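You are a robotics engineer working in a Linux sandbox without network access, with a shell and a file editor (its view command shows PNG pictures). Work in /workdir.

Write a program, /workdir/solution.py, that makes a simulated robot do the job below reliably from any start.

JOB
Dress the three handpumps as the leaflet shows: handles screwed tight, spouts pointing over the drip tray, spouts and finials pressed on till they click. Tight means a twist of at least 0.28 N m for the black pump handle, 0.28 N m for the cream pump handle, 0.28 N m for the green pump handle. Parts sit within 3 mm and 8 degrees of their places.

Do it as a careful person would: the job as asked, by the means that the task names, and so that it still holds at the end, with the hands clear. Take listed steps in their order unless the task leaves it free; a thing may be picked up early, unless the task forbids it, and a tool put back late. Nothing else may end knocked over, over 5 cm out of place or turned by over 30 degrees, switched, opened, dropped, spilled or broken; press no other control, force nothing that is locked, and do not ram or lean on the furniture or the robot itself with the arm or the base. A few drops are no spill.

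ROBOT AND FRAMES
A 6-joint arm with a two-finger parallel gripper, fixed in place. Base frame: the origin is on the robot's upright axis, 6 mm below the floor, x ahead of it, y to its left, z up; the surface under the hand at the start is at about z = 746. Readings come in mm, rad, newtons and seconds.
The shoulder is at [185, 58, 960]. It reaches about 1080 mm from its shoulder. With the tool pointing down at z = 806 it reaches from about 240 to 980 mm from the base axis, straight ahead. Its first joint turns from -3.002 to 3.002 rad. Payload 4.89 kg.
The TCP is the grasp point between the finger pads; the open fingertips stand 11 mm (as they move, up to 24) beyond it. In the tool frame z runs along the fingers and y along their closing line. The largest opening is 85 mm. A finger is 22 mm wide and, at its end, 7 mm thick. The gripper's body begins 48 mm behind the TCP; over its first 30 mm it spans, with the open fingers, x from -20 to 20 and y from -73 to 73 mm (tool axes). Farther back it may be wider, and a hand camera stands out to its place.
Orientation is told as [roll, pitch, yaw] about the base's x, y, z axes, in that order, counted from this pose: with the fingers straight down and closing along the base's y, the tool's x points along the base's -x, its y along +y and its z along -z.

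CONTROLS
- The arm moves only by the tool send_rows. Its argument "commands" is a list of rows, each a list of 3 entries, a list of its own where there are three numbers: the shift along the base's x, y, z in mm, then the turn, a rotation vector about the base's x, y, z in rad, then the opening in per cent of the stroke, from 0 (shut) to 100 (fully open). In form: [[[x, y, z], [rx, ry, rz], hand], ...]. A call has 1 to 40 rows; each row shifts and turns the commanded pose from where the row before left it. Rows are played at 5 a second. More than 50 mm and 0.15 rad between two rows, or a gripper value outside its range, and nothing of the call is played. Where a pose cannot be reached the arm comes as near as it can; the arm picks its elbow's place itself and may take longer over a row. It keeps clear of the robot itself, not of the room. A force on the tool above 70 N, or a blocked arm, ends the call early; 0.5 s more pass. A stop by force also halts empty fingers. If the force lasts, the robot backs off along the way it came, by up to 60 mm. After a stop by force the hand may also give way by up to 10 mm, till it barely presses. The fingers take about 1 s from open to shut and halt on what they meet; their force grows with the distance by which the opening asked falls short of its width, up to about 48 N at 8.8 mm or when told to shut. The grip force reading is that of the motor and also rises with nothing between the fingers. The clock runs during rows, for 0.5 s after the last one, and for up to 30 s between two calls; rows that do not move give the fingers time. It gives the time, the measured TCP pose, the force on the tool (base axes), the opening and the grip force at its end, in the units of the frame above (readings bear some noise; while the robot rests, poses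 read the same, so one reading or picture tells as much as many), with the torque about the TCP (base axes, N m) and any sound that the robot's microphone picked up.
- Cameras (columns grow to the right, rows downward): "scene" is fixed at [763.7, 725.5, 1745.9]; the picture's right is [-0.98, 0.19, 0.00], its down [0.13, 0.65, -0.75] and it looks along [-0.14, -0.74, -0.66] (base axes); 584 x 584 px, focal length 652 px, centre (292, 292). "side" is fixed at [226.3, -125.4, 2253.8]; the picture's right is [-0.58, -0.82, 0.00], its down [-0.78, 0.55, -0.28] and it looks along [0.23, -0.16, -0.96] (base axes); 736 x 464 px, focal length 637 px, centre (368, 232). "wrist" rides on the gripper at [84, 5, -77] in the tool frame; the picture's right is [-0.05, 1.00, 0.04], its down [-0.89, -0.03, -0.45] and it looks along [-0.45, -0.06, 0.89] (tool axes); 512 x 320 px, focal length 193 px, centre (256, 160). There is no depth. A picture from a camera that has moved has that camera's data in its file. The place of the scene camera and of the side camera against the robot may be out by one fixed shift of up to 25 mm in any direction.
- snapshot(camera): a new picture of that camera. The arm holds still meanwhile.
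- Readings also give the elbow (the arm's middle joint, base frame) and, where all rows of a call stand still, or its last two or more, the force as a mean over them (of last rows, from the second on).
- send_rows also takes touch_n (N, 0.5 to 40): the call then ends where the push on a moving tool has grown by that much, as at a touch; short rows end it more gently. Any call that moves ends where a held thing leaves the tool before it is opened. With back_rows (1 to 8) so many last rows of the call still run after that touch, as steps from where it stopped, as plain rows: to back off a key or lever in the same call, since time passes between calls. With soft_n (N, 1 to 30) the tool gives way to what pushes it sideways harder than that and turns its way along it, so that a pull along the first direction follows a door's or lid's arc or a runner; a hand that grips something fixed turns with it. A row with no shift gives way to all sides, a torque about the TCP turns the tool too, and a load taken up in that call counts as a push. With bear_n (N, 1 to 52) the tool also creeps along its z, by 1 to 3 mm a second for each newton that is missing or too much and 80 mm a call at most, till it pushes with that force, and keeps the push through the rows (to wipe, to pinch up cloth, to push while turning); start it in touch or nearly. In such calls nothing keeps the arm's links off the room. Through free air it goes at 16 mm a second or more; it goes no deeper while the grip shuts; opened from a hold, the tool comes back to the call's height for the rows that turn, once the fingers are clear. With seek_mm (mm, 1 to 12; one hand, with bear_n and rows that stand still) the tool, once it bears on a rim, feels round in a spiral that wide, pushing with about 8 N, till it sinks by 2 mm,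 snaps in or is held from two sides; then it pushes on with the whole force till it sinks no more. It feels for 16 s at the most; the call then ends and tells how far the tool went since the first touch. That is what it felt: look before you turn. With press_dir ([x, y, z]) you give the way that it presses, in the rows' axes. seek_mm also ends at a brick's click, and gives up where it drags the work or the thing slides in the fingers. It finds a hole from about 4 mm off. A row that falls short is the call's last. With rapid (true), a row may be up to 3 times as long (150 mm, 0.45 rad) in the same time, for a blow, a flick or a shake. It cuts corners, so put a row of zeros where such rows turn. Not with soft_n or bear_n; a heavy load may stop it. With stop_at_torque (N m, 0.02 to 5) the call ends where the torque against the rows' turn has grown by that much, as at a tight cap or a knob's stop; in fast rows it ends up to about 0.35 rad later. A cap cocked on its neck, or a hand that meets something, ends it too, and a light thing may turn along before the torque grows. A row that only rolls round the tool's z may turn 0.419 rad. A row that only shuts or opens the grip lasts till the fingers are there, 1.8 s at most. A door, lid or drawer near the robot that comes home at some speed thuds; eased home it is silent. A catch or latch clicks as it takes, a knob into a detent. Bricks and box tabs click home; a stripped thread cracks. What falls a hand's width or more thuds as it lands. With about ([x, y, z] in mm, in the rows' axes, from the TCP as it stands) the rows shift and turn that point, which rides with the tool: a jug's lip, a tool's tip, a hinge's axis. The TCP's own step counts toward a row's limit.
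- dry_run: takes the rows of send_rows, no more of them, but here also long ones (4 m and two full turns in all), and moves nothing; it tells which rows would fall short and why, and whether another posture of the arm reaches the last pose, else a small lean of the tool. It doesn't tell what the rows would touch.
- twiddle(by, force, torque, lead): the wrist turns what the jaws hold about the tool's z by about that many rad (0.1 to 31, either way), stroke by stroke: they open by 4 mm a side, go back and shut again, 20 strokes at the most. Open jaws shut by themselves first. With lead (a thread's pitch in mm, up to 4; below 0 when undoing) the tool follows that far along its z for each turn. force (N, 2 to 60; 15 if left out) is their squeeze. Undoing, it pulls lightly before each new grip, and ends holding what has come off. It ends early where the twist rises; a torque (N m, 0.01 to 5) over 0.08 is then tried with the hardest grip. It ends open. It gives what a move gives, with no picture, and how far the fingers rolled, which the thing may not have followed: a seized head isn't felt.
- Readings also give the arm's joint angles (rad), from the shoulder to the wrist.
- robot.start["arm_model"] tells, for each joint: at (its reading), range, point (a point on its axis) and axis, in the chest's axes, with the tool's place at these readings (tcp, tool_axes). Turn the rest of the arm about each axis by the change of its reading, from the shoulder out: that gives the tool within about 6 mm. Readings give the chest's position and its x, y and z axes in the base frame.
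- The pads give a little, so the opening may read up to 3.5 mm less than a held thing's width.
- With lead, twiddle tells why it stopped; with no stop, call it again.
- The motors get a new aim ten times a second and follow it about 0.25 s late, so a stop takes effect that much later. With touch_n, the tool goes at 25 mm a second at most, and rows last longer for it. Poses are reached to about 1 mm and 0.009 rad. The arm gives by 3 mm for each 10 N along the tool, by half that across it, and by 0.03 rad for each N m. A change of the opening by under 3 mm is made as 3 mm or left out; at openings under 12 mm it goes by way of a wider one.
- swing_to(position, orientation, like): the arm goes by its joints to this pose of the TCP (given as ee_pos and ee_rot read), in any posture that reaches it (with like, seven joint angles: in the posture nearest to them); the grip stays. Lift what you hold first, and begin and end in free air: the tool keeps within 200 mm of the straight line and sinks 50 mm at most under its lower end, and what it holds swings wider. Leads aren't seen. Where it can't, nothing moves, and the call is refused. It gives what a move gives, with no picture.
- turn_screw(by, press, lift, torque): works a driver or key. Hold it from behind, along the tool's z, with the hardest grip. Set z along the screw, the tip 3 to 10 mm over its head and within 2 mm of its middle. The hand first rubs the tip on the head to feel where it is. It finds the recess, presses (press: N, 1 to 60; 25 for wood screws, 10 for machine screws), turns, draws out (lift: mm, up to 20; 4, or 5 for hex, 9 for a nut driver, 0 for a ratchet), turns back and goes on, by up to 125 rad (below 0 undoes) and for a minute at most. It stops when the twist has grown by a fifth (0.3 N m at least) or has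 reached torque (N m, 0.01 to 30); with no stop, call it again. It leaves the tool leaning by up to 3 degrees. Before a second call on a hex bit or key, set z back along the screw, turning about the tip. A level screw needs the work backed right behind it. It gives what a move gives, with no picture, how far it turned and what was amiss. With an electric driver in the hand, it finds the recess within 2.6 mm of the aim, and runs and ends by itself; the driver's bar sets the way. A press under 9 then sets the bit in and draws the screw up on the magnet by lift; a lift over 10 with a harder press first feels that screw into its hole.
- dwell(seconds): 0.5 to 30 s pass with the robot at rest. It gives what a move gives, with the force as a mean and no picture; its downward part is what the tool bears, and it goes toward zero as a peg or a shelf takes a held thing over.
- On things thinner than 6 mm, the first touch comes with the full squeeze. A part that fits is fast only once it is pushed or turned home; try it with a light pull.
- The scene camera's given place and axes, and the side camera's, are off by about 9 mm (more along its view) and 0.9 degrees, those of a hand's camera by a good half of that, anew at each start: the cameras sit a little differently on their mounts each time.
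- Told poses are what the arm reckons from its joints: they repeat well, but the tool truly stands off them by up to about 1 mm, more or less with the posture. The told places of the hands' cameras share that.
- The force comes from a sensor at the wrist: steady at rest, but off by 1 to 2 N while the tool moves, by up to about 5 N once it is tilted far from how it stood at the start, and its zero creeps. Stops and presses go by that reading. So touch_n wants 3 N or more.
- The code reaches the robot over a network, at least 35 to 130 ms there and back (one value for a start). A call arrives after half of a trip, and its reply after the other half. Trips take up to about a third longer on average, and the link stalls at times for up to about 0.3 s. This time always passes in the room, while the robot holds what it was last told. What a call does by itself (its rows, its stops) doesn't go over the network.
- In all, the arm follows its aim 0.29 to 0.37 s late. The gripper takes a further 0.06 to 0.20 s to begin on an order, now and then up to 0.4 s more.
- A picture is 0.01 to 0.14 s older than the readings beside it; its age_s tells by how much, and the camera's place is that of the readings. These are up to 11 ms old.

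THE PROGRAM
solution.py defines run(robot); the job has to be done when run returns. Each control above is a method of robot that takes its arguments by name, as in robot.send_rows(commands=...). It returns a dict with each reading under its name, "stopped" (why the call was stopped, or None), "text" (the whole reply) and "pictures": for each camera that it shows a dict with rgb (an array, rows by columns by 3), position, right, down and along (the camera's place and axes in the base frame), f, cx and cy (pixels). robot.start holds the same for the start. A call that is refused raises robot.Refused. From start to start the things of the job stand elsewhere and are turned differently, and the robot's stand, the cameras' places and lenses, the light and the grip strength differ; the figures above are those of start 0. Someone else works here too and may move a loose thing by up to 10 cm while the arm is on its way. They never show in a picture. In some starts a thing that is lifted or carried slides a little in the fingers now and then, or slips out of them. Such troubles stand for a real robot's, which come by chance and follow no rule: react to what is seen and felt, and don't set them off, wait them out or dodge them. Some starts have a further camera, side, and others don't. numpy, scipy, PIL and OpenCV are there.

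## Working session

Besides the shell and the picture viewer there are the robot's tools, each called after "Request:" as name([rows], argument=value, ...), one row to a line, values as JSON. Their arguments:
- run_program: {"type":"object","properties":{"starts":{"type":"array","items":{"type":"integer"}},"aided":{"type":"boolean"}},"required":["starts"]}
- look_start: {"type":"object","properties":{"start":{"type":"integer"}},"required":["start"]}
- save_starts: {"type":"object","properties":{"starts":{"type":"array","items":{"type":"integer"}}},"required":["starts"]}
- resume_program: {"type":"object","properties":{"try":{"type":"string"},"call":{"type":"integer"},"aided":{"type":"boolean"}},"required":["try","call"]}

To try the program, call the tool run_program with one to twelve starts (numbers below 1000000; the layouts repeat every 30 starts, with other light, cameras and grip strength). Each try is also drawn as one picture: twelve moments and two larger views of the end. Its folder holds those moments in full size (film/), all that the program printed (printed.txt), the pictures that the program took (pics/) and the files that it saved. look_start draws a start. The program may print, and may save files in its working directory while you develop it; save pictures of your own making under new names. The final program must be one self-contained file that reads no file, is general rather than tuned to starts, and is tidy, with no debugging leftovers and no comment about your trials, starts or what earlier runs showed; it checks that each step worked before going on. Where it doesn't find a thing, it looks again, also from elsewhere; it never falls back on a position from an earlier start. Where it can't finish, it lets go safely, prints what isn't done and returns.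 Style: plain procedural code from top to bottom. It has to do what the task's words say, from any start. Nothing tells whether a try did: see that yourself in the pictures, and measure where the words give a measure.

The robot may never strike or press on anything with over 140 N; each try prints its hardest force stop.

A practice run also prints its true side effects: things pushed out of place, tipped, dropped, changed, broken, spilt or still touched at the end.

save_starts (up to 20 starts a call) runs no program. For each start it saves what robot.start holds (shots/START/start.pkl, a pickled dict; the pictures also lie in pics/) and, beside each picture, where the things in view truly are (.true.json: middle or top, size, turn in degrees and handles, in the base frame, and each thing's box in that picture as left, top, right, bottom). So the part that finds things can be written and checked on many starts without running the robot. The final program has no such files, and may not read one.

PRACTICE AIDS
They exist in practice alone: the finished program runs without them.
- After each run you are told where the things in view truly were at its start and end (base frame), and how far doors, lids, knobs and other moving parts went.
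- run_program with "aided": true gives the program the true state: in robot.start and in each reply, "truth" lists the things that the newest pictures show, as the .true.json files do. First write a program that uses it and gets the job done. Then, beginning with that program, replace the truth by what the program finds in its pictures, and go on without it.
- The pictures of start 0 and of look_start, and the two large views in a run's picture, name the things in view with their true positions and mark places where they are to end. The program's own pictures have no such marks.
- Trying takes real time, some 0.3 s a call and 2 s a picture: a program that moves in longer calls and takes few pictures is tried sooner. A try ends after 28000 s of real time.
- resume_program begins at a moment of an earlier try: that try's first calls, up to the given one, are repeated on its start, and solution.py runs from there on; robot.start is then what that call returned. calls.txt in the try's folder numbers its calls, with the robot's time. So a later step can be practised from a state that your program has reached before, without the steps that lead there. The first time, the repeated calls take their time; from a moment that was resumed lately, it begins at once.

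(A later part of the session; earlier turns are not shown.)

Request:
run_program(starts=[56,57,58,59,60,62,63,64], aided=true)

```text
start 56: the program ran to its end; ended at 1850 s after 758 calls; force stops 0; side effects: none; picture: runs/037_start56/film.png
truly, at the start (base frame, mm): drip tray middle [386.0, -320.0, 742.0], turned -103.0 degrees; drip grid middle [428.0, -599.0, 746.0], turned -25.0 degrees; pillar collar middle [512.0, -146.0, 739.0], turned -35.0 degrees; red pump clip middle [87.0, -627.0, 768.0], turned -42.0 degrees; handle ferrule middle [522.0, -50.0, 745.0], turned -7.0 degrees; pillar collar middle [683.0, -198.0, 739.0], turned -129.0 degrees; blue pump clip middle [189.0, -439.0, 768.0], turned 143.0 degrees; handle ferrule middle [967.0, -36.0, 745.0], turned 138.0 degrees; pillar collar middle [896.0, -24.0, 739.0], turned 103.0 degrees; yellow pump clip middle [307.0, -911.0, 768.0], turned -76.0 degrees; handle ferrule middle [839.0, -354.0, 745.0], turned 52.0 degrees; black pump handle middle [562.0, -213.0, 747.0], turned -88.0 degrees; brass finial middle [815.0, -205.0, 745.0], turned 175.0 degrees; swan neck spout middle [263.0, -607.0, 830.0], turned -143.0 degrees; cream pump handle middle [671.0, -191.0, 762.0], turned 23.0 degrees; brass finial middle [625.0, 4.0, 745.0], turned -137.0 degrees
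truly, at the end (base frame, mm): drip tray middle [611.0, -470.0, 748.0], turned -129.0 degrees; drip grid middle [611.0, -470.0, 756.0], turned -130.0 degrees; pillar collar middle [587.0, -308.0, 769.0], turned -164.0 degrees; red pump clip middle [578.0, -301.0, 842.0], turned -130.0 degrees; handle ferrule middle [587.0, -308.0, 835.0], turned -76.0 degrees; pillar collar middle [447.0, -477.0, 769.0], turned 143.0 degrees; blue pump clip middle [508.0, -386.0, 842.0], turned -129.0 degrees; handle ferrule middle [447.0, -478.0, 835.0], turned -31.0 degrees; pillar collar middle [517.0, -392.0, 769.0], turned 19.0 degrees; yellow pump clip middle [439.0, -470.0, 842.0], turned -130.0 degrees; handle ferrule middle [517.0, -393.0, 835.0], turned 73.0 degrees; black pump handle middle [587.0, -308.0, 931.0], turned -55.0 degrees; brass finial middle [517.0, -393.0, 1018.0], turned -29.0 degrees; swan neck spout middle [652.0, -362.0, 846.0], turned -130.0 degrees; cream pump handle middle [517.0, -393.0, 931.0], turned 13.0 degrees; brass finial middle [587.0, -308.0, 1018.0], turned 16.0 degrees
Trouble: the black handle slipped out of the fingers.
Trouble: the cream handle has shifted.
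Trouble: the arm did not get through (fell short).
The three pumps are dressed.
plinth [ 517.4 -393.3  731.3] yaw -129.4 s 0.997 real 1911

start 57: the program ran to its end; ended at 1697 s after 692 calls; force stops 0; side effects: none; picture: runs/037_start57/film.png
truly, at the start (base frame, mm): drip tray middle [455.0, -358.0, 756.0], turned 14.0 degrees; drip grid middle [413.0, -654.0, 759.0], turned -46.0 degrees; pillar collar middle [566.0, -185.0, 753.0], turned 104.0 degrees; red pump clip middle [288.0, -671.0, 781.0], turned 139.0 degrees; handle ferrule middle [518.0, -446.0, 759.0], turned 162.0 degrees; pillar collar middle [721.0, -281.0, 753.0], turned -139.0 degrees; blue pump clip middle [230.0, -527.0, 781.0], turned -140.0 degrees; handle ferrule middle [831.0, -138.0, 759.0], turned -4.0 degrees; pillar collar middle [608.0, -255.0, 753.0], turned 134.0 degrees; yellow pump clip middle [365.0, -806.0, 781.0], turned 38.0 degrees; handle ferrule middle [893.0, -515.0, 759.0], turned 98.0 degrees; black pump handle middle [835.0, -271.0, 761.0], turned -140.0 degrees; brass finial middle [803.0, -394.0, 759.0], turned 121.0 degrees; swan neck spout middle [147.0, -704.0, 840.0], turned -155.0 degrees; cream pump handle middle [676.0, -161.0, 761.0], turned -164.0 degrees; brass finial middle [818.0, -490.0, 759.0], turned -159.0 degrees
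truly, at the end (base frame, mm): drip tray middle [645.0, -566.0, 761.0], turned -139.0 degrees; drip grid middle [645.0, -565.0, 769.0], turned -139.0 degrees; pillar collar middle [649.0, -409.0, 782.0], turned 84.0 degrees; red pump clip middle [642.0, -399.0, 852.0], turned -140.0 degrees; handle ferrule middle [489.0, -546.0, 846.0], turned -53.0 degrees; pillar collar middle [489.0, -546.0, 782.0], turned 7.0 degrees; blue pump clip middle [562.0, -468.0, 852.0], turned -139.0 degrees; handle ferrule middle [569.0, -476.0, 846.0], turned -38.0 degrees; pillar collar middle [569.0, -477.0, 782.0], turned 144.0 degrees; yellow pump clip middle [482.0, -536.0, 852.0], turned -139.0 degrees; handle ferrule middle [649.0, -408.0, 846.0], turned 109.0 degrees; black pump handle middle [649.0, -408.0, 938.0], turned -76.0 degrees; brass finial middle [489.0, -545.0, 1022.0], turned -93.0 degrees; swan neck spout middle [701.0, -470.0, 856.0], turned -140.0 degrees; cream pump handle middle [569.0, -477.0, 938.0], turned -76.0 degrees; brass finial middle [649.0, -408.0, 1022.0], turned -13.0 degrees
The three pumps are dressed.
plinth [ 569.1 -475.9  745.5] yaw -139.3 s 0.960 real 1742

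start 58: the program ran to its end; ended at 1636 s after 712 calls; force stops 1, the hardest at 74 N; side effects: none; picture: runs/037_start58/film.png
truly, at the start (base frame, mm): drip tray middle [450.0, -259.0, 752.0], turned -144.0 degrees; drip grid middle [386.0, -518.0, 756.0], turned 145.0 degrees; pillar collar middle [957.0, -10.0, 749.0], turned 178.0 degrees; red pump clip middle [541.0, -632.0, 777.0], turned -100.0 degrees; handle ferrule middle [638.0, -173.0, 755.0], turned 159.0 degrees; pillar collar middle [792.0, -282.0, 749.0], turned 97.0 degrees; blue pump clip middle [321.0, -757.0, 777.0], turned -176.0 degrees; handle ferrule middle [681.0, 11.0, 755.0], turned 130.0 degrees; pillar collar middle [632.0, -95.0, 749.0], turned -102.0 degrees; yellow pump clip middle [285.0, -343.0, 777.0], turned -24.0 degrees; handle ferrule middle [725.0, -240.0, 755.0], turned -160.0 degrees; black pump handle middle [700.0, -171.0, 757.0], turned -49.0 degrees; brass finial middle [739.0, 100.0, 756.0], turned 144.0 degrees; swan neck spout middle [207.0, -508.0, 835.0], turned -124.0 degrees; cream pump handle middle [938.0, -250.0, 762.0], turned 9.0 degrees; brass finial middle [435.0, -158.0, 756.0], turned -158.0 degrees
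truly, at the end (base frame, mm): drip tray middle [633.0, -437.0, 758.0], turned -136.0 degrees; drip grid middle [303.0, -483.0, 756.0], turned 145.0 degrees; pillar collar middle [553.0, -356.0, 778.0], turned 73.0 degrees; red pump clip middle [619.0, -276.0, 847.0], turned -136.0 degrees; handle ferrule middle [479.0, -427.0, 840.0], turned 157.0 degrees; pillar collar middle [479.0, -427.0, 778.0], turned 37.0 degrees; blue pump clip middle [545.0, -347.0, 847.0], turned -136.0 degrees; handle ferrule middle [554.0, -355.0, 840.0], turned 99.0 degrees; pillar collar middle [627.0, -283.0, 778.0], turned 122.0 degrees; yellow pump clip middle [472.0, -419.0, 847.0], turned -137.0 degrees; handle ferrule middle [628.0, -283.0, 840.0], turned -41.0 degrees; black pump handle middle [627.0, -284.0, 930.0], turned -59.0 degrees; brass finial middle [627.0, -284.0, 1012.0], turned -66.0 degrees; swan neck spout middle [682.0, -340.0, 851.0], turned -136.0 degrees; cream pump handle middle [554.0, -355.0, 930.0], turned 99.0 degrees; brass finial middle [554.0, -355.0, 1012.0], turned 66.0 degrees
Trouble: the grid is not where it was.
Trouble: the fingers did not close on the grid.
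Trouble: the fingers did not close on the grid.
Trouble: the fingers did not close on the grid.
Trouble: the fingers did not close on the grid.
The three pumps are dressed.
plinth [ 553.3 -354.5  741.3] yaw -135.8 s 0.934 real 1734

start 59: the program ran to its end; ended at 1546 s after 615 calls; force stops 0; side effects: none; picture: runs/037_start59/film.png
truly, at the start (base frame, mm): drip tray middle [600.0, 302.0, 760.0], turned -136.0 degrees; drip grid middle [352.0, 352.0, 764.0], turned 112.0 degrees; pillar collar middle [119.0, 550.0, 757.0], turned -115.0 degrees; red pump clip middle [772.0, 138.0, 786.0], turned 71.0 degrees; handle ferrule middle [323.0, 908.0, 763.0], turned 21.0 degrees; pillar collar middle [301.0, 683.0, 757.0], turned 66.0 degrees; blue pump clip middle [813.0, 390.0, 786.0], turned -39.0 degrees; handle ferrule middle [191.0, 551.0, 763.0], turned -168.0 degrees; pillar collar middle [142.0, 650.0, 757.0], turned -143.0 degrees; yellow pump clip middle [530.0, 119.0, 786.0], turned 153.0 degrees; handle ferrule middle [368.0, 845.0, 763.0], turned -82.0 degrees; black pump handle middle [225.0, 786.0, 765.0], turned 120.0 degrees; brass finial middle [292.0, 636.0, 763.0], turned -121.0 degrees; swan neck spout middle [633.0, 119.0, 848.0], turned -45.0 degrees; cream pump handle middle [319.0, 781.0, 765.0], turned -58.0 degrees; brass finial middle [344.0, 717.0, 763.0], turned 86.0 degrees
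truly, at the end (base frame, mm): drip tray middle [488.0, 572.0, 766.0], turned 137.0 degrees; drip grid middle [487.0, 572.0, 774.0], turned 136.0 degrees; pillar collar middle [405.0, 484.0, 787.0], turned 126.0 degrees; red pump clip middle [315.0, 550.0, 861.0], turned -43.0 degrees; handle ferrule middle [485.0, 408.0, 854.0], turned 158.0 degrees; pillar collar middle [484.0, 408.0, 787.0], turned 172.0 degrees; blue pump clip middle [396.0, 475.0, 861.0], turned -43.0 degrees; handle ferrule middle [323.0, 559.0, 854.0], turned 89.0 degrees; pillar collar middle [324.0, 559.0, 787.0], turned 10.0 degrees; yellow pump clip middle [476.0, 399.0, 861.0], turned -43.0 degrees; handle ferrule middle [404.0, 484.0, 854.0], turned -6.0 degrees; black pump handle middle [324.0, 559.0, 950.0], turned -109.0 degrees; brass finial middle [484.0, 408.0, 1038.0], turned -161.0 degrees; swan neck spout middle [382.0, 621.0, 865.0], turned -43.0 degrees; cream pump handle middle [404.0, 483.0, 950.0], turned 108.0 degrees; brass finial middle [404.0, 483.0, 1038.0], turned 43.0 degrees
The three pumps are dressed.
plinth [403.9 483.5 749.1] yaw -43.3 s 1.002 real 1662

start 60: the program ran to its end; ended at 1535 s after 658 calls; force stops 0; side effects: none; picture: runs/037_start60/film.png
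truly, at the start (base frame, mm): drip tray middle [467.0, -302.0, 756.0], turned 40.0 degrees; drip grid middle [457.0, -592.0, 760.0], turned -41.0 degrees; pillar collar middle [632.0, -89.0, 753.0], turned -122.0 degrees; red pump clip middle [231.0, -382.0, 781.0], turned 67.0 degrees; handle ferrule middle [662.0, 51.0, 759.0], turned 115.0 degrees; pillar collar middle [521.0, -86.0, 753.0], turned -132.0 degrees; blue pump clip middle [184.0, -548.0, 781.0], turned -94.0 degrees; handle ferrule middle [830.0, -344.0, 759.0], turned -92.0 degrees; pillar collar middle [1009.0, -314.0, 753.0], turned -149.0 degrees; yellow pump clip middle [337.0, -672.0, 781.0], turned 63.0 degrees; handle ferrule middle [756.0, -274.0, 759.0], turned -44.0 degrees; black pump handle middle [660.0, -146.0, 761.0], turned -38.0 degrees; brass finial middle [315.0, -320.0, 760.0], turned -8.0 degrees; swan neck spout middle [164.0, -645.0, 840.0], turned -127.0 degrees; cream pump handle middle [666.0, 16.0, 761.0], turned -78.0 degrees; brass finial middle [805.0, -232.0, 760.0], turned 100.0 degrees
truly, at the end (base frame, mm): drip tray middle [625.0, -449.0, 762.0], turned -130.0 degrees; drip grid middle [624.0, -449.0, 770.0], turned -130.0 degrees; pillar collar middle [604.0, -295.0, 782.0], turned -177.0 degrees; red pump clip middle [595.0, -287.0, 852.0], turned -130.0 degrees; handle ferrule middle [469.0, -455.0, 846.0], turned -29.0 degrees; pillar collar middle [537.0, -374.0, 782.0], turned -158.0 degrees; blue pump clip middle [529.0, -367.0, 852.0], turned -131.0 degrees; handle ferrule middle [604.0, -295.0, 846.0], turned 64.0 degrees; pillar collar middle [469.0, -455.0, 782.0], turned 171.0 degrees; yellow pump clip middle [460.0, -447.0, 852.0], turned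 -130.0 degrees; handle ferrule middle [537.0, -375.0, 846.0], turned -84.0 degrees; black pump handle middle [604.0, -294.0, 938.0], turned -58.0 degrees; brass finial middle [537.0, -374.0, 1021.0], turned 148.0 degrees; swan neck spout middle [666.0, -346.0, 856.0], turned -130.0 degrees; cream pump handle middle [537.0, -374.0, 938.0], turned 127.0 degrees; brass finial middle [469.0, -454.0, 1021.0], turned -105.0 degrees
Trouble: the blue clip is not where it was.
The three pumps are dressed.
plinth [ 536.1 -374.7  746.1] yaw -130.2 s 0.953 real 1653

start 62: the program ran to its end; ended at 1668 s after 717 calls; force stops 0; side effects: none; picture: runs/037_start62/film.png
truly, at the start (base frame, mm): drip tray middle [400.0, -718.0, 744.0], turned 139.0 degrees; drip grid middle [432.0, -460.0, 748.0], turned 50.0 degrees; pillar collar middle [366.0, -380.0, 740.0], turned 113.0 degrees; red pump clip middle [269.0, -736.0, 771.0], turned 134.0 degrees; handle ferrule middle [527.0, -267.0, 747.0], turned -132.0 degrees; pillar collar middle [902.0, -494.0, 740.0], turned 68.0 degrees; blue pump clip middle [182.0, -588.0, 771.0], turned -75.0 degrees; handle ferrule middle [750.0, -554.0, 747.0], turned -126.0 degrees; pillar collar middle [763.0, -400.0, 740.0], turned -77.0 degrees; yellow pump clip middle [125.0, -654.0, 771.0], turned 38.0 degrees; handle ferrule middle [696.0, -338.0, 747.0], turned -151.0 degrees; black pump handle middle [981.0, -331.0, 763.0], turned 112.0 degrees; brass finial middle [463.0, -271.0, 747.0], turned -162.0 degrees; swan neck spout middle [112.0, -740.0, 836.0], turned -136.0 degrees; cream pump handle middle [869.0, -162.0, 749.0], turned -55.0 degrees; brass finial middle [779.0, -246.0, 747.0],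 turned -90.0 degrees
truly, at the end (base frame, mm): drip tray middle [606.0, -595.0, 750.0], turned 43.0 degrees; drip grid middle [604.0, -595.0, 758.0], turned -137.0 degrees; pillar collar middle [603.0, -425.0, 772.0], turned 67.0 degrees; red pump clip middle [594.0, -415.0, 849.0], turned -137.0 degrees; handle ferrule middle [519.0, -503.0, 842.0], turned 166.0 degrees; pillar collar middle [434.0, -581.0, 772.0], turned 51.0 degrees; blue pump clip middle [510.0, -494.0, 849.0], turned -137.0 degrees; handle ferrule middle [434.0, -581.0, 842.0], turned 22.0 degrees; pillar collar middle [519.0, -503.0, 772.0], turned -33.0 degrees; yellow pump clip middle [426.0, -572.0, 849.0], turned -137.0 degrees; handle ferrule middle [603.0, -424.0, 842.0], turned -32.0 degrees; black pump handle middle [603.0, -424.0, 943.0], turned 147.0 degrees; brass finial middle [519.0, -503.0, 1035.0], turned -14.0 degrees; swan neck spout middle [664.0, -489.0, 854.0], turned -137.0 degrees; cream pump handle middle [519.0, -503.0, 943.0], turned 143.0 degrees; brass finial middle [435.0, -582.0, 1035.0], turned 58.0 degrees
Trouble: the tray is not where it was.
The three pumps are dressed.
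plinth [ 518.7 -502.5  731.8] yaw -136.9 s 1.050 real 1757

start 63: the program ran to its end; ended at 1614 s after 667 calls; force stops 0; side effects: none; picture: runs/037_start63/film.png
truly, at the start (base frame, mm): drip tray middle [231.0, -437.0, 761.0], turned -128.0 degrees; drip grid middle [158.0, -805.0, 765.0], turned -62.0 degrees; pillar collar middle [541.0, -432.0, 758.0], turned 72.0 degrees; red pump clip middle [-18.0, -678.0, 788.0], turned 4.0 degrees; handle ferrule middle [603.0, -404.0, 764.0], turned -43.0 degrees; pillar collar middle [706.0, -683.0, 758.0], turned 100.0 degrees; blue pump clip middle [331.0, -938.0, 788.0], turned 41.0 degrees; handle ferrule middle [542.0, -723.0, 764.0], turned -74.0 degrees; pillar collar middle [820.0, -472.0, 758.0], turned -89.0 degrees; yellow pump clip middle [202.0, -631.0, 788.0], turned 75.0 degrees; handle ferrule middle [510.0, -333.0, 764.0], turned 171.0 degrees; black pump handle middle [581.0, -189.0, 767.0], turned -51.0 degrees; brass finial middle [366.0, -274.0, 765.0], turned 62.0 degrees; swan neck spout middle [-34.0, -817.0, 853.0], turned -137.0 degrees; cream pump handle middle [399.0, -352.0, 767.0], turned 124.0 degrees; brass finial middle [756.0, -335.0, 765.0], turned 113.0 degrees
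truly, at the end (base frame, mm): drip tray middle [433.0, -699.0, 767.0], turned -136.0 degrees; drip grid middle [432.0, -698.0, 775.0], turned -137.0 degrees; pillar collar middle [429.0, -528.0, 789.0], turned -139.0 degrees; red pump clip middle [419.0, -519.0, 866.0], turned -136.0 degrees; handle ferrule middle [428.0, -527.0, 859.0], turned 152.0 degrees; pillar collar middle [263.0, -687.0, 789.0], turned 158.0 degrees; blue pump clip middle [336.0, -598.0, 866.0], turned -137.0 degrees; handle ferrule middle [262.0, -687.0, 859.0], turned 59.0 degrees; pillar collar middle [345.0, -607.0, 789.0], turned -165.0 degrees; yellow pump clip middle [254.0, -677.0, 866.0], turned -136.0 degrees; handle ferrule middle [345.0, -607.0, 859.0], turned 51.0 degrees; black pump handle middle [428.0, -528.0, 959.0], turned -89.0 degrees; brass finial middle [428.0, -528.0, 1050.0], turned -149.0 degrees; swan neck spout middle [489.0, -592.0, 870.0], turned -136.0 degrees; cream pump handle middle [345.0, -607.0, 959.0], turned -161.0 degrees; brass finial middle [345.0, -607.0, 1050.0], turned -99.0 degrees
Trouble: the arm did not get through (fell short).
The three pumps are dressed.
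plinth [ 345.2 -606.9  749.6] yaw -136.2 s 1.043 real 1674

start 64: the program ran to its end; ended at 1506 s after 639 calls; force stops 0; side effects: none; picture: runs/037_start64/film.png
truly, at the start (base frame, mm): drip tray middle [404.0, -365.0, 758.0], turned 54.0 degrees; drip grid middle [347.0, -575.0, 761.0], turned -46.0 degrees; pillar collar middle [381.0, -239.0, 755.0], turned -98.0 degrees; red pump clip middle [417.0, -547.0, 782.0], turned 151.0 degrees; handle ferrule middle [724.0, -292.0, 760.0], turned -158.0 degrees; pillar collar middle [617.0, -195.0, 755.0], turned -19.0 degrees; blue pump clip middle [607.0, -560.0, 782.0], turned -39.0 degrees; handle ferrule middle [697.0, -452.0, 760.0], turned 177.0 degrees; pillar collar middle [526.0, -226.0, 755.0], turned -42.0 degrees; yellow pump clip middle [230.0, -779.0, 782.0], turned -53.0 degrees; handle ferrule middle [832.0, -351.0, 760.0], turned 169.0 degrees; black pump handle middle [607.0, -106.0, 763.0], turned 82.0 degrees; brass finial middle [1002.0, -280.0, 761.0], turned 25.0 degrees; swan neck spout middle [128.0, -583.0, 839.0], turned -133.0 degrees; cream pump handle middle [664.0, -157.0, 763.0], turned 89.0 degrees; brass finial middle [741.0, 7.0, 761.0], turned 35.0 degrees
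truly, at the end (base frame, mm): drip tray middle [622.0, -450.0, 763.0], turned 47.0 degrees; drip grid middle [621.0, -449.0, 771.0], turned 47.0 degrees; pillar collar middle [610.0, -299.0, 783.0], turned 160.0 degrees; red pump clip middle [602.0, -290.0, 851.0], turned -134.0 degrees; handle ferrule middle [610.0, -298.0, 845.0], turned -37.0 degrees; pillar collar middle [470.0, -446.0, 783.0], turned 10.0 degrees; blue pump clip middle [532.0, -365.0, 851.0], turned -133.0 degrees; handle ferrule middle [470.0, -446.0, 845.0], turned 178.0 degrees; pillar collar middle [541.0, -372.0, 783.0], turned 109.0 degrees; yellow pump clip middle [462.0, -439.0, 851.0], turned -133.0 degrees; handle ferrule middle [540.0, -372.0, 845.0], turned 170.0 degrees; black pump handle middle [611.0, -298.0, 934.0], turned -38.0 degrees; brass finial middle [471.0, -446.0, 1015.0], turned 173.0 degrees; swan neck spout middle [667.0, -352.0, 855.0], turned -134.0 degrees; cream pump handle middle [541.0, -372.0, 934.0], turned -128.0 degrees; brass finial middle [541.0, -372.0, 1015.0], turned -172.0 degrees
Trouble: the yellow clip is not where it was.
The three pumps are dressed.
plinth [ 540.1 -372.4  747.5] yaw -133.4 s 0.928 real 1589
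```

```bash
cd /workdir; wc src/*; ls runs | tail -20
```

```text
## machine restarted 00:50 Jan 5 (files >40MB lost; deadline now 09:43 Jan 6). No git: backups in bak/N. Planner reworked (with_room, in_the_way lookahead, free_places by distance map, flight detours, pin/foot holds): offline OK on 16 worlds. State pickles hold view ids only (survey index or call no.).
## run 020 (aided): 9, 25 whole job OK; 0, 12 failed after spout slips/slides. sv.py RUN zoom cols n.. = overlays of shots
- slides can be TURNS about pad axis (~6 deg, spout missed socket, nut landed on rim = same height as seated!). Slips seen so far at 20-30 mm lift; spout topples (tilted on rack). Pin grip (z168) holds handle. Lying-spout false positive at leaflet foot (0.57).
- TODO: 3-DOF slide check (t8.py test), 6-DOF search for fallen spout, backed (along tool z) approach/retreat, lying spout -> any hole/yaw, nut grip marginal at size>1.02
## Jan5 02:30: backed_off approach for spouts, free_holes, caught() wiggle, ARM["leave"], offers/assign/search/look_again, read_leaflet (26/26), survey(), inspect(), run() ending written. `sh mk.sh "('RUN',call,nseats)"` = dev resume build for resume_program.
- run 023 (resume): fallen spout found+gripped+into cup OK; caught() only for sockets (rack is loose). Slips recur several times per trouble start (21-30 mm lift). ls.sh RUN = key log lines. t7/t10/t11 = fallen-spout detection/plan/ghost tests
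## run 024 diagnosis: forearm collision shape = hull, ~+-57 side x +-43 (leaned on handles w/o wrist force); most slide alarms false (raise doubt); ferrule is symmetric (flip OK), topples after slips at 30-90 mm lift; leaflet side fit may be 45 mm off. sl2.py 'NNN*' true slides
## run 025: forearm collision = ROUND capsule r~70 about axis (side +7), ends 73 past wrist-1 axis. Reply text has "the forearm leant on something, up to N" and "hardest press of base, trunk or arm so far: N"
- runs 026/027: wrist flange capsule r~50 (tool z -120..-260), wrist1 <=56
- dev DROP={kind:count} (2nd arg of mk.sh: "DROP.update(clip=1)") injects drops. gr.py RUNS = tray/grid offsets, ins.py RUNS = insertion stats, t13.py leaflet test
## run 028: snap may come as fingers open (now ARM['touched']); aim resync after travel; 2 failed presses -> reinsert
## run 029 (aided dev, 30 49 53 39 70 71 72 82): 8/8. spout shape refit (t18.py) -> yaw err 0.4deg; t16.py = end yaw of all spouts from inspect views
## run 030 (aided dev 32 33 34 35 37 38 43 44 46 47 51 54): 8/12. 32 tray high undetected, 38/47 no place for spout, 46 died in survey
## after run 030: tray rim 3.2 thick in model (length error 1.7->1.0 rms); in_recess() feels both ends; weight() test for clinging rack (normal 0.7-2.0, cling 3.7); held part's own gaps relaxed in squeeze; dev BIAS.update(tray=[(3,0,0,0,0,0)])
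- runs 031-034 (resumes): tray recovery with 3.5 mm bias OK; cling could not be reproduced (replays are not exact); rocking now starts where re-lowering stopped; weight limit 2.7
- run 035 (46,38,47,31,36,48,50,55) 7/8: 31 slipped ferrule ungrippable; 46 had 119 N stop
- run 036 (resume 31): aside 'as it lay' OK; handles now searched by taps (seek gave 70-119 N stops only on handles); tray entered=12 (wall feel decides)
  183  1226  8644 src/a_shapes.py
  244  1579 12303 src/b_fit.py
  243  1760 13590 src/c_find.py
  189  1254  9241 src/d_arm.py
   76   536  4103 src/e_travel.py
  161  1071  8678 src/f_survey.py
  267  2035 14676 src/g_plan.py
  385  2178 17514 src/h_work.py
 1748 11639 88749 total
032_start47
033_start47
034_start47
035_start31
035_start36
035_start38
035_start46
035_start47
035_start48
035_start50
035_start55
036_start31
037_start56
037_start57
037_start58
037_start59
037_start60
037_start62
037_start63
037_start64
```

```bash
cd /workdir; cut -c1-260 runs/037_start58/log.txt | grep -n -E "PLAN|REVIEW|PRINT|INSPECT|INSERTED" | head -70
```

```text
20:  36  104.2 PLAN tray seat c1 0/0 hold (0, -28, 14) open 20/18 r 492 cpu 6
44:  58  147.3 INSERTED tray [ 0.3 -0.1  1.1] [-0.1 -0.2  0.4]
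49:  61  150.7 PLAN grid seat c3 0/0 hold (-55, 0, 23) open 29/27 r 659 cpu 1
56:  67  164.1 PRINT Trouble: the grid is not where it was.
63:  76  179.8 REVIEW [('grid', [622.0, -436.0, 774.0], 0.68)]
64:  76  179.8 PLAN grid seat c3 12/1 hold (55, 0, 23) open 29/27 r 708 cpu 1
72:  83  193.7 PRINT Trouble: the fingers did not close on the grid.
79:  92  211.7 REVIEW [('grid', [631.0, -435.0, 772.0], 0.53)]
80:  92  211.7 PLAN grid seat c8 12-/19- hold (-55, 0, 23) open 29/27 r 723 cpu 2
88:  99  227.8 PRINT Trouble: the fingers did not close on the grid.
95: 108  245.6 REVIEW []
96: 108  245.6 PLAN grid seat c8 12-/18- hold (55, 0, 23) open 29/27 r 708 cpu 2
106: 117  263.2 PRINT Trouble: the fingers did not close on the grid.
113: 126  281.0 REVIEW []
114: 126  281.0 PLAN grid seat c25 14/12 hold (0, 0, 8) open 63/61 r 716 cpu 21
126: 137  323.5 PRINT Trouble: the fingers did not close on the grid.
133: 146  340.3 REVIEW []
135: 146  340.3 PLAN spout seat c6 24/26 hold (0, 0, 38) open 27/25 r 504 cpu 22
162: 171  406.9 INSERTED spout [ 0.3 -0.1 -0. ] [-0.2  0.2 -0.1]
168: 175  412.1 PLAN spout seat c6 24/26 hold (0, 0, 38) open 27/25 r 584 cpu 14
198: 203  470.8 INSERTED spout [ 0.3 -0.3 -1. ] [-0.1 -0.1 -0.4]
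204: 207  476.0 PLAN spout seat c6 24/26 hold (0, 0, 38) open 27/25 r 671 cpu 5
235: 236  524.7 INSERTED spout [ 0.6 -0.2 -0.5] [ 0.1 -0.2 -0.1]
241: 240  529.9 PLAN collar seat c5 33/33 hold (0, 0, 5) open 68/66 r 580 cpu 19
262: 260  591.7 INSERTED collar [ 0.3 -0.2  0.2] [ 0.   0.  -0.2]
267: 263  595.0 PLAN collar seat c5 33/33 hold (0, 0, 5) open 68/66 r 893 cpu 13
285: 280  645.1 INSERTED collar [-0.1 -0.3  0.1] [0.1 0.1 0.2]
290: 283  648.2 PLAN collar seat c5 33/33 hold (0, 0, 5) open 68/66 r 781 cpu 7
312: 304  696.5 INSERTED collar [ 0.1 -0.5  0.2] [-0.4 -0.2  0.5]
317: 307  699.8 PLAN red clip seat c1 0/0 hold (0, -35.5, 52) open 21/19 r 778 cpu 0
336: 325  732.8 INSERTED red clip [ 0.5 -0.4  0.3] [ 0.1 -0.1  0.2]
341: 328  736.1 PLAN blue clip seat c1 0/0 hold (0, -35.5, 52) open 21/19 r 780 cpu 0
363: 349  773.8 INSERTED blue clip [ 0.  -0.5  0.2] [0.2 0.2 0.1]
368: 352  777.1 PLAN yellow clip seat c1 0/0 hold (0, -35.5, 52) open 21/19 r 422 cpu 0
388: 371  827.7 INSERTED yellow clip [ 0.5 -0.1  0. ] [ 0.   0.4 -1.6]
393: 374  830.8 PLAN ferrule seat c0 0/0 hold (0, 0, 14) open 42/40 r 706 cpu 1
412: 392  865.2 INSERTED ferrule [0.5 0.2 0.5] [ 0.2 -0.  -0.1]
417: 395  868.5 PLAN ferrule seat c0 0/0 hold (0, 0, 14) open 42/40 r 620 cpu 1
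437: 414  902.6 INSERTED ferrule [-0.1 -0.1  0.3] [-0.  -0.1  0. ]
442: 417  905.9 PLAN ferrule seat c0 0/0 hold (0, 0, 14) open 42/40 r 603 cpu 0
461: 435  948.7 INSERTED ferrule [ 0.3 -0.8  0.6] [ 0.2 -0.3 -0.5]
466: 438  952.0 PLAN black handle seat c15 28-/63 hold (0, 0, 110) open 53/51 r 642 cpu 12
483: 454  993.7 INSERTED black handle [-0.7 -0.7  7.4] [0.1 0.1 0.2]
522: 491 1106.5 PLAN cream handle ASIDE c6 33/40 hold (0, 0, 110) open 53/51 r 919 cpu 18
544: 515 1169.3 REVIEW []
545: 515 1169.3 PLAN cream handle seat c9 45-/43 hold (0, 0, 110) open 53/51 r 585 cpu 8
564: 533 1218.8 INSERTED cream handle [-1.2 -2.5  8. ] [-0.1  0.1 -0. ]
604: 571 1328.3 PLAN green handle seat c10 45-/50 hold (0, 0, 110) open 53/51 r 752 cpu 10
624: 590 1377.1 INSERTED green handle [ 1.1 -0.2  6.9] [-0.2 -0.  -0.2]
662: 626 1483.8 PLAN finial seat c0 0/0 hold (0, 0, 8) open 41/39 r 686 cpu 2
681: 644 1518.4 INSERTED finial [-0.1 -0.1  1.8] [-0.2  0.3  0.3]
690: 651 1526.9 PLAN finial seat c0 0/0 hold (0, 0, 8) open 41/39 r 406 cpu 2
707: 667 1556.3 INSERTED finial [-0.1 -0.1  1.4] [ 0.1 -0.1 -0.2]
716: 674 1564.9 PLAN finial seat c3 24/24 hold (0, 0, 8) open 41/39 r 979 cpu 1
740: 697 1609.0 INSERTED finial [1.2 0.5 1.9] [-0.7  0.2 -0.1]
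752: 711 1631.6 INSPECT [('tray', 0.56), ('grid', 0.47), ('spout', 0.57), ('spout', 0.51), ('spout', 0.57), ('collar', 0.66), ('collar', 0.63), ('collar', 0.61), ('red clip', 0.49), ('blue clip', 0.52), ('yellow cl', 0.58), ('ferrule', 0.43), ('ferrule', 0.29), ('
754: 712 1635.8 PRINT The three pumps are dressed.
```

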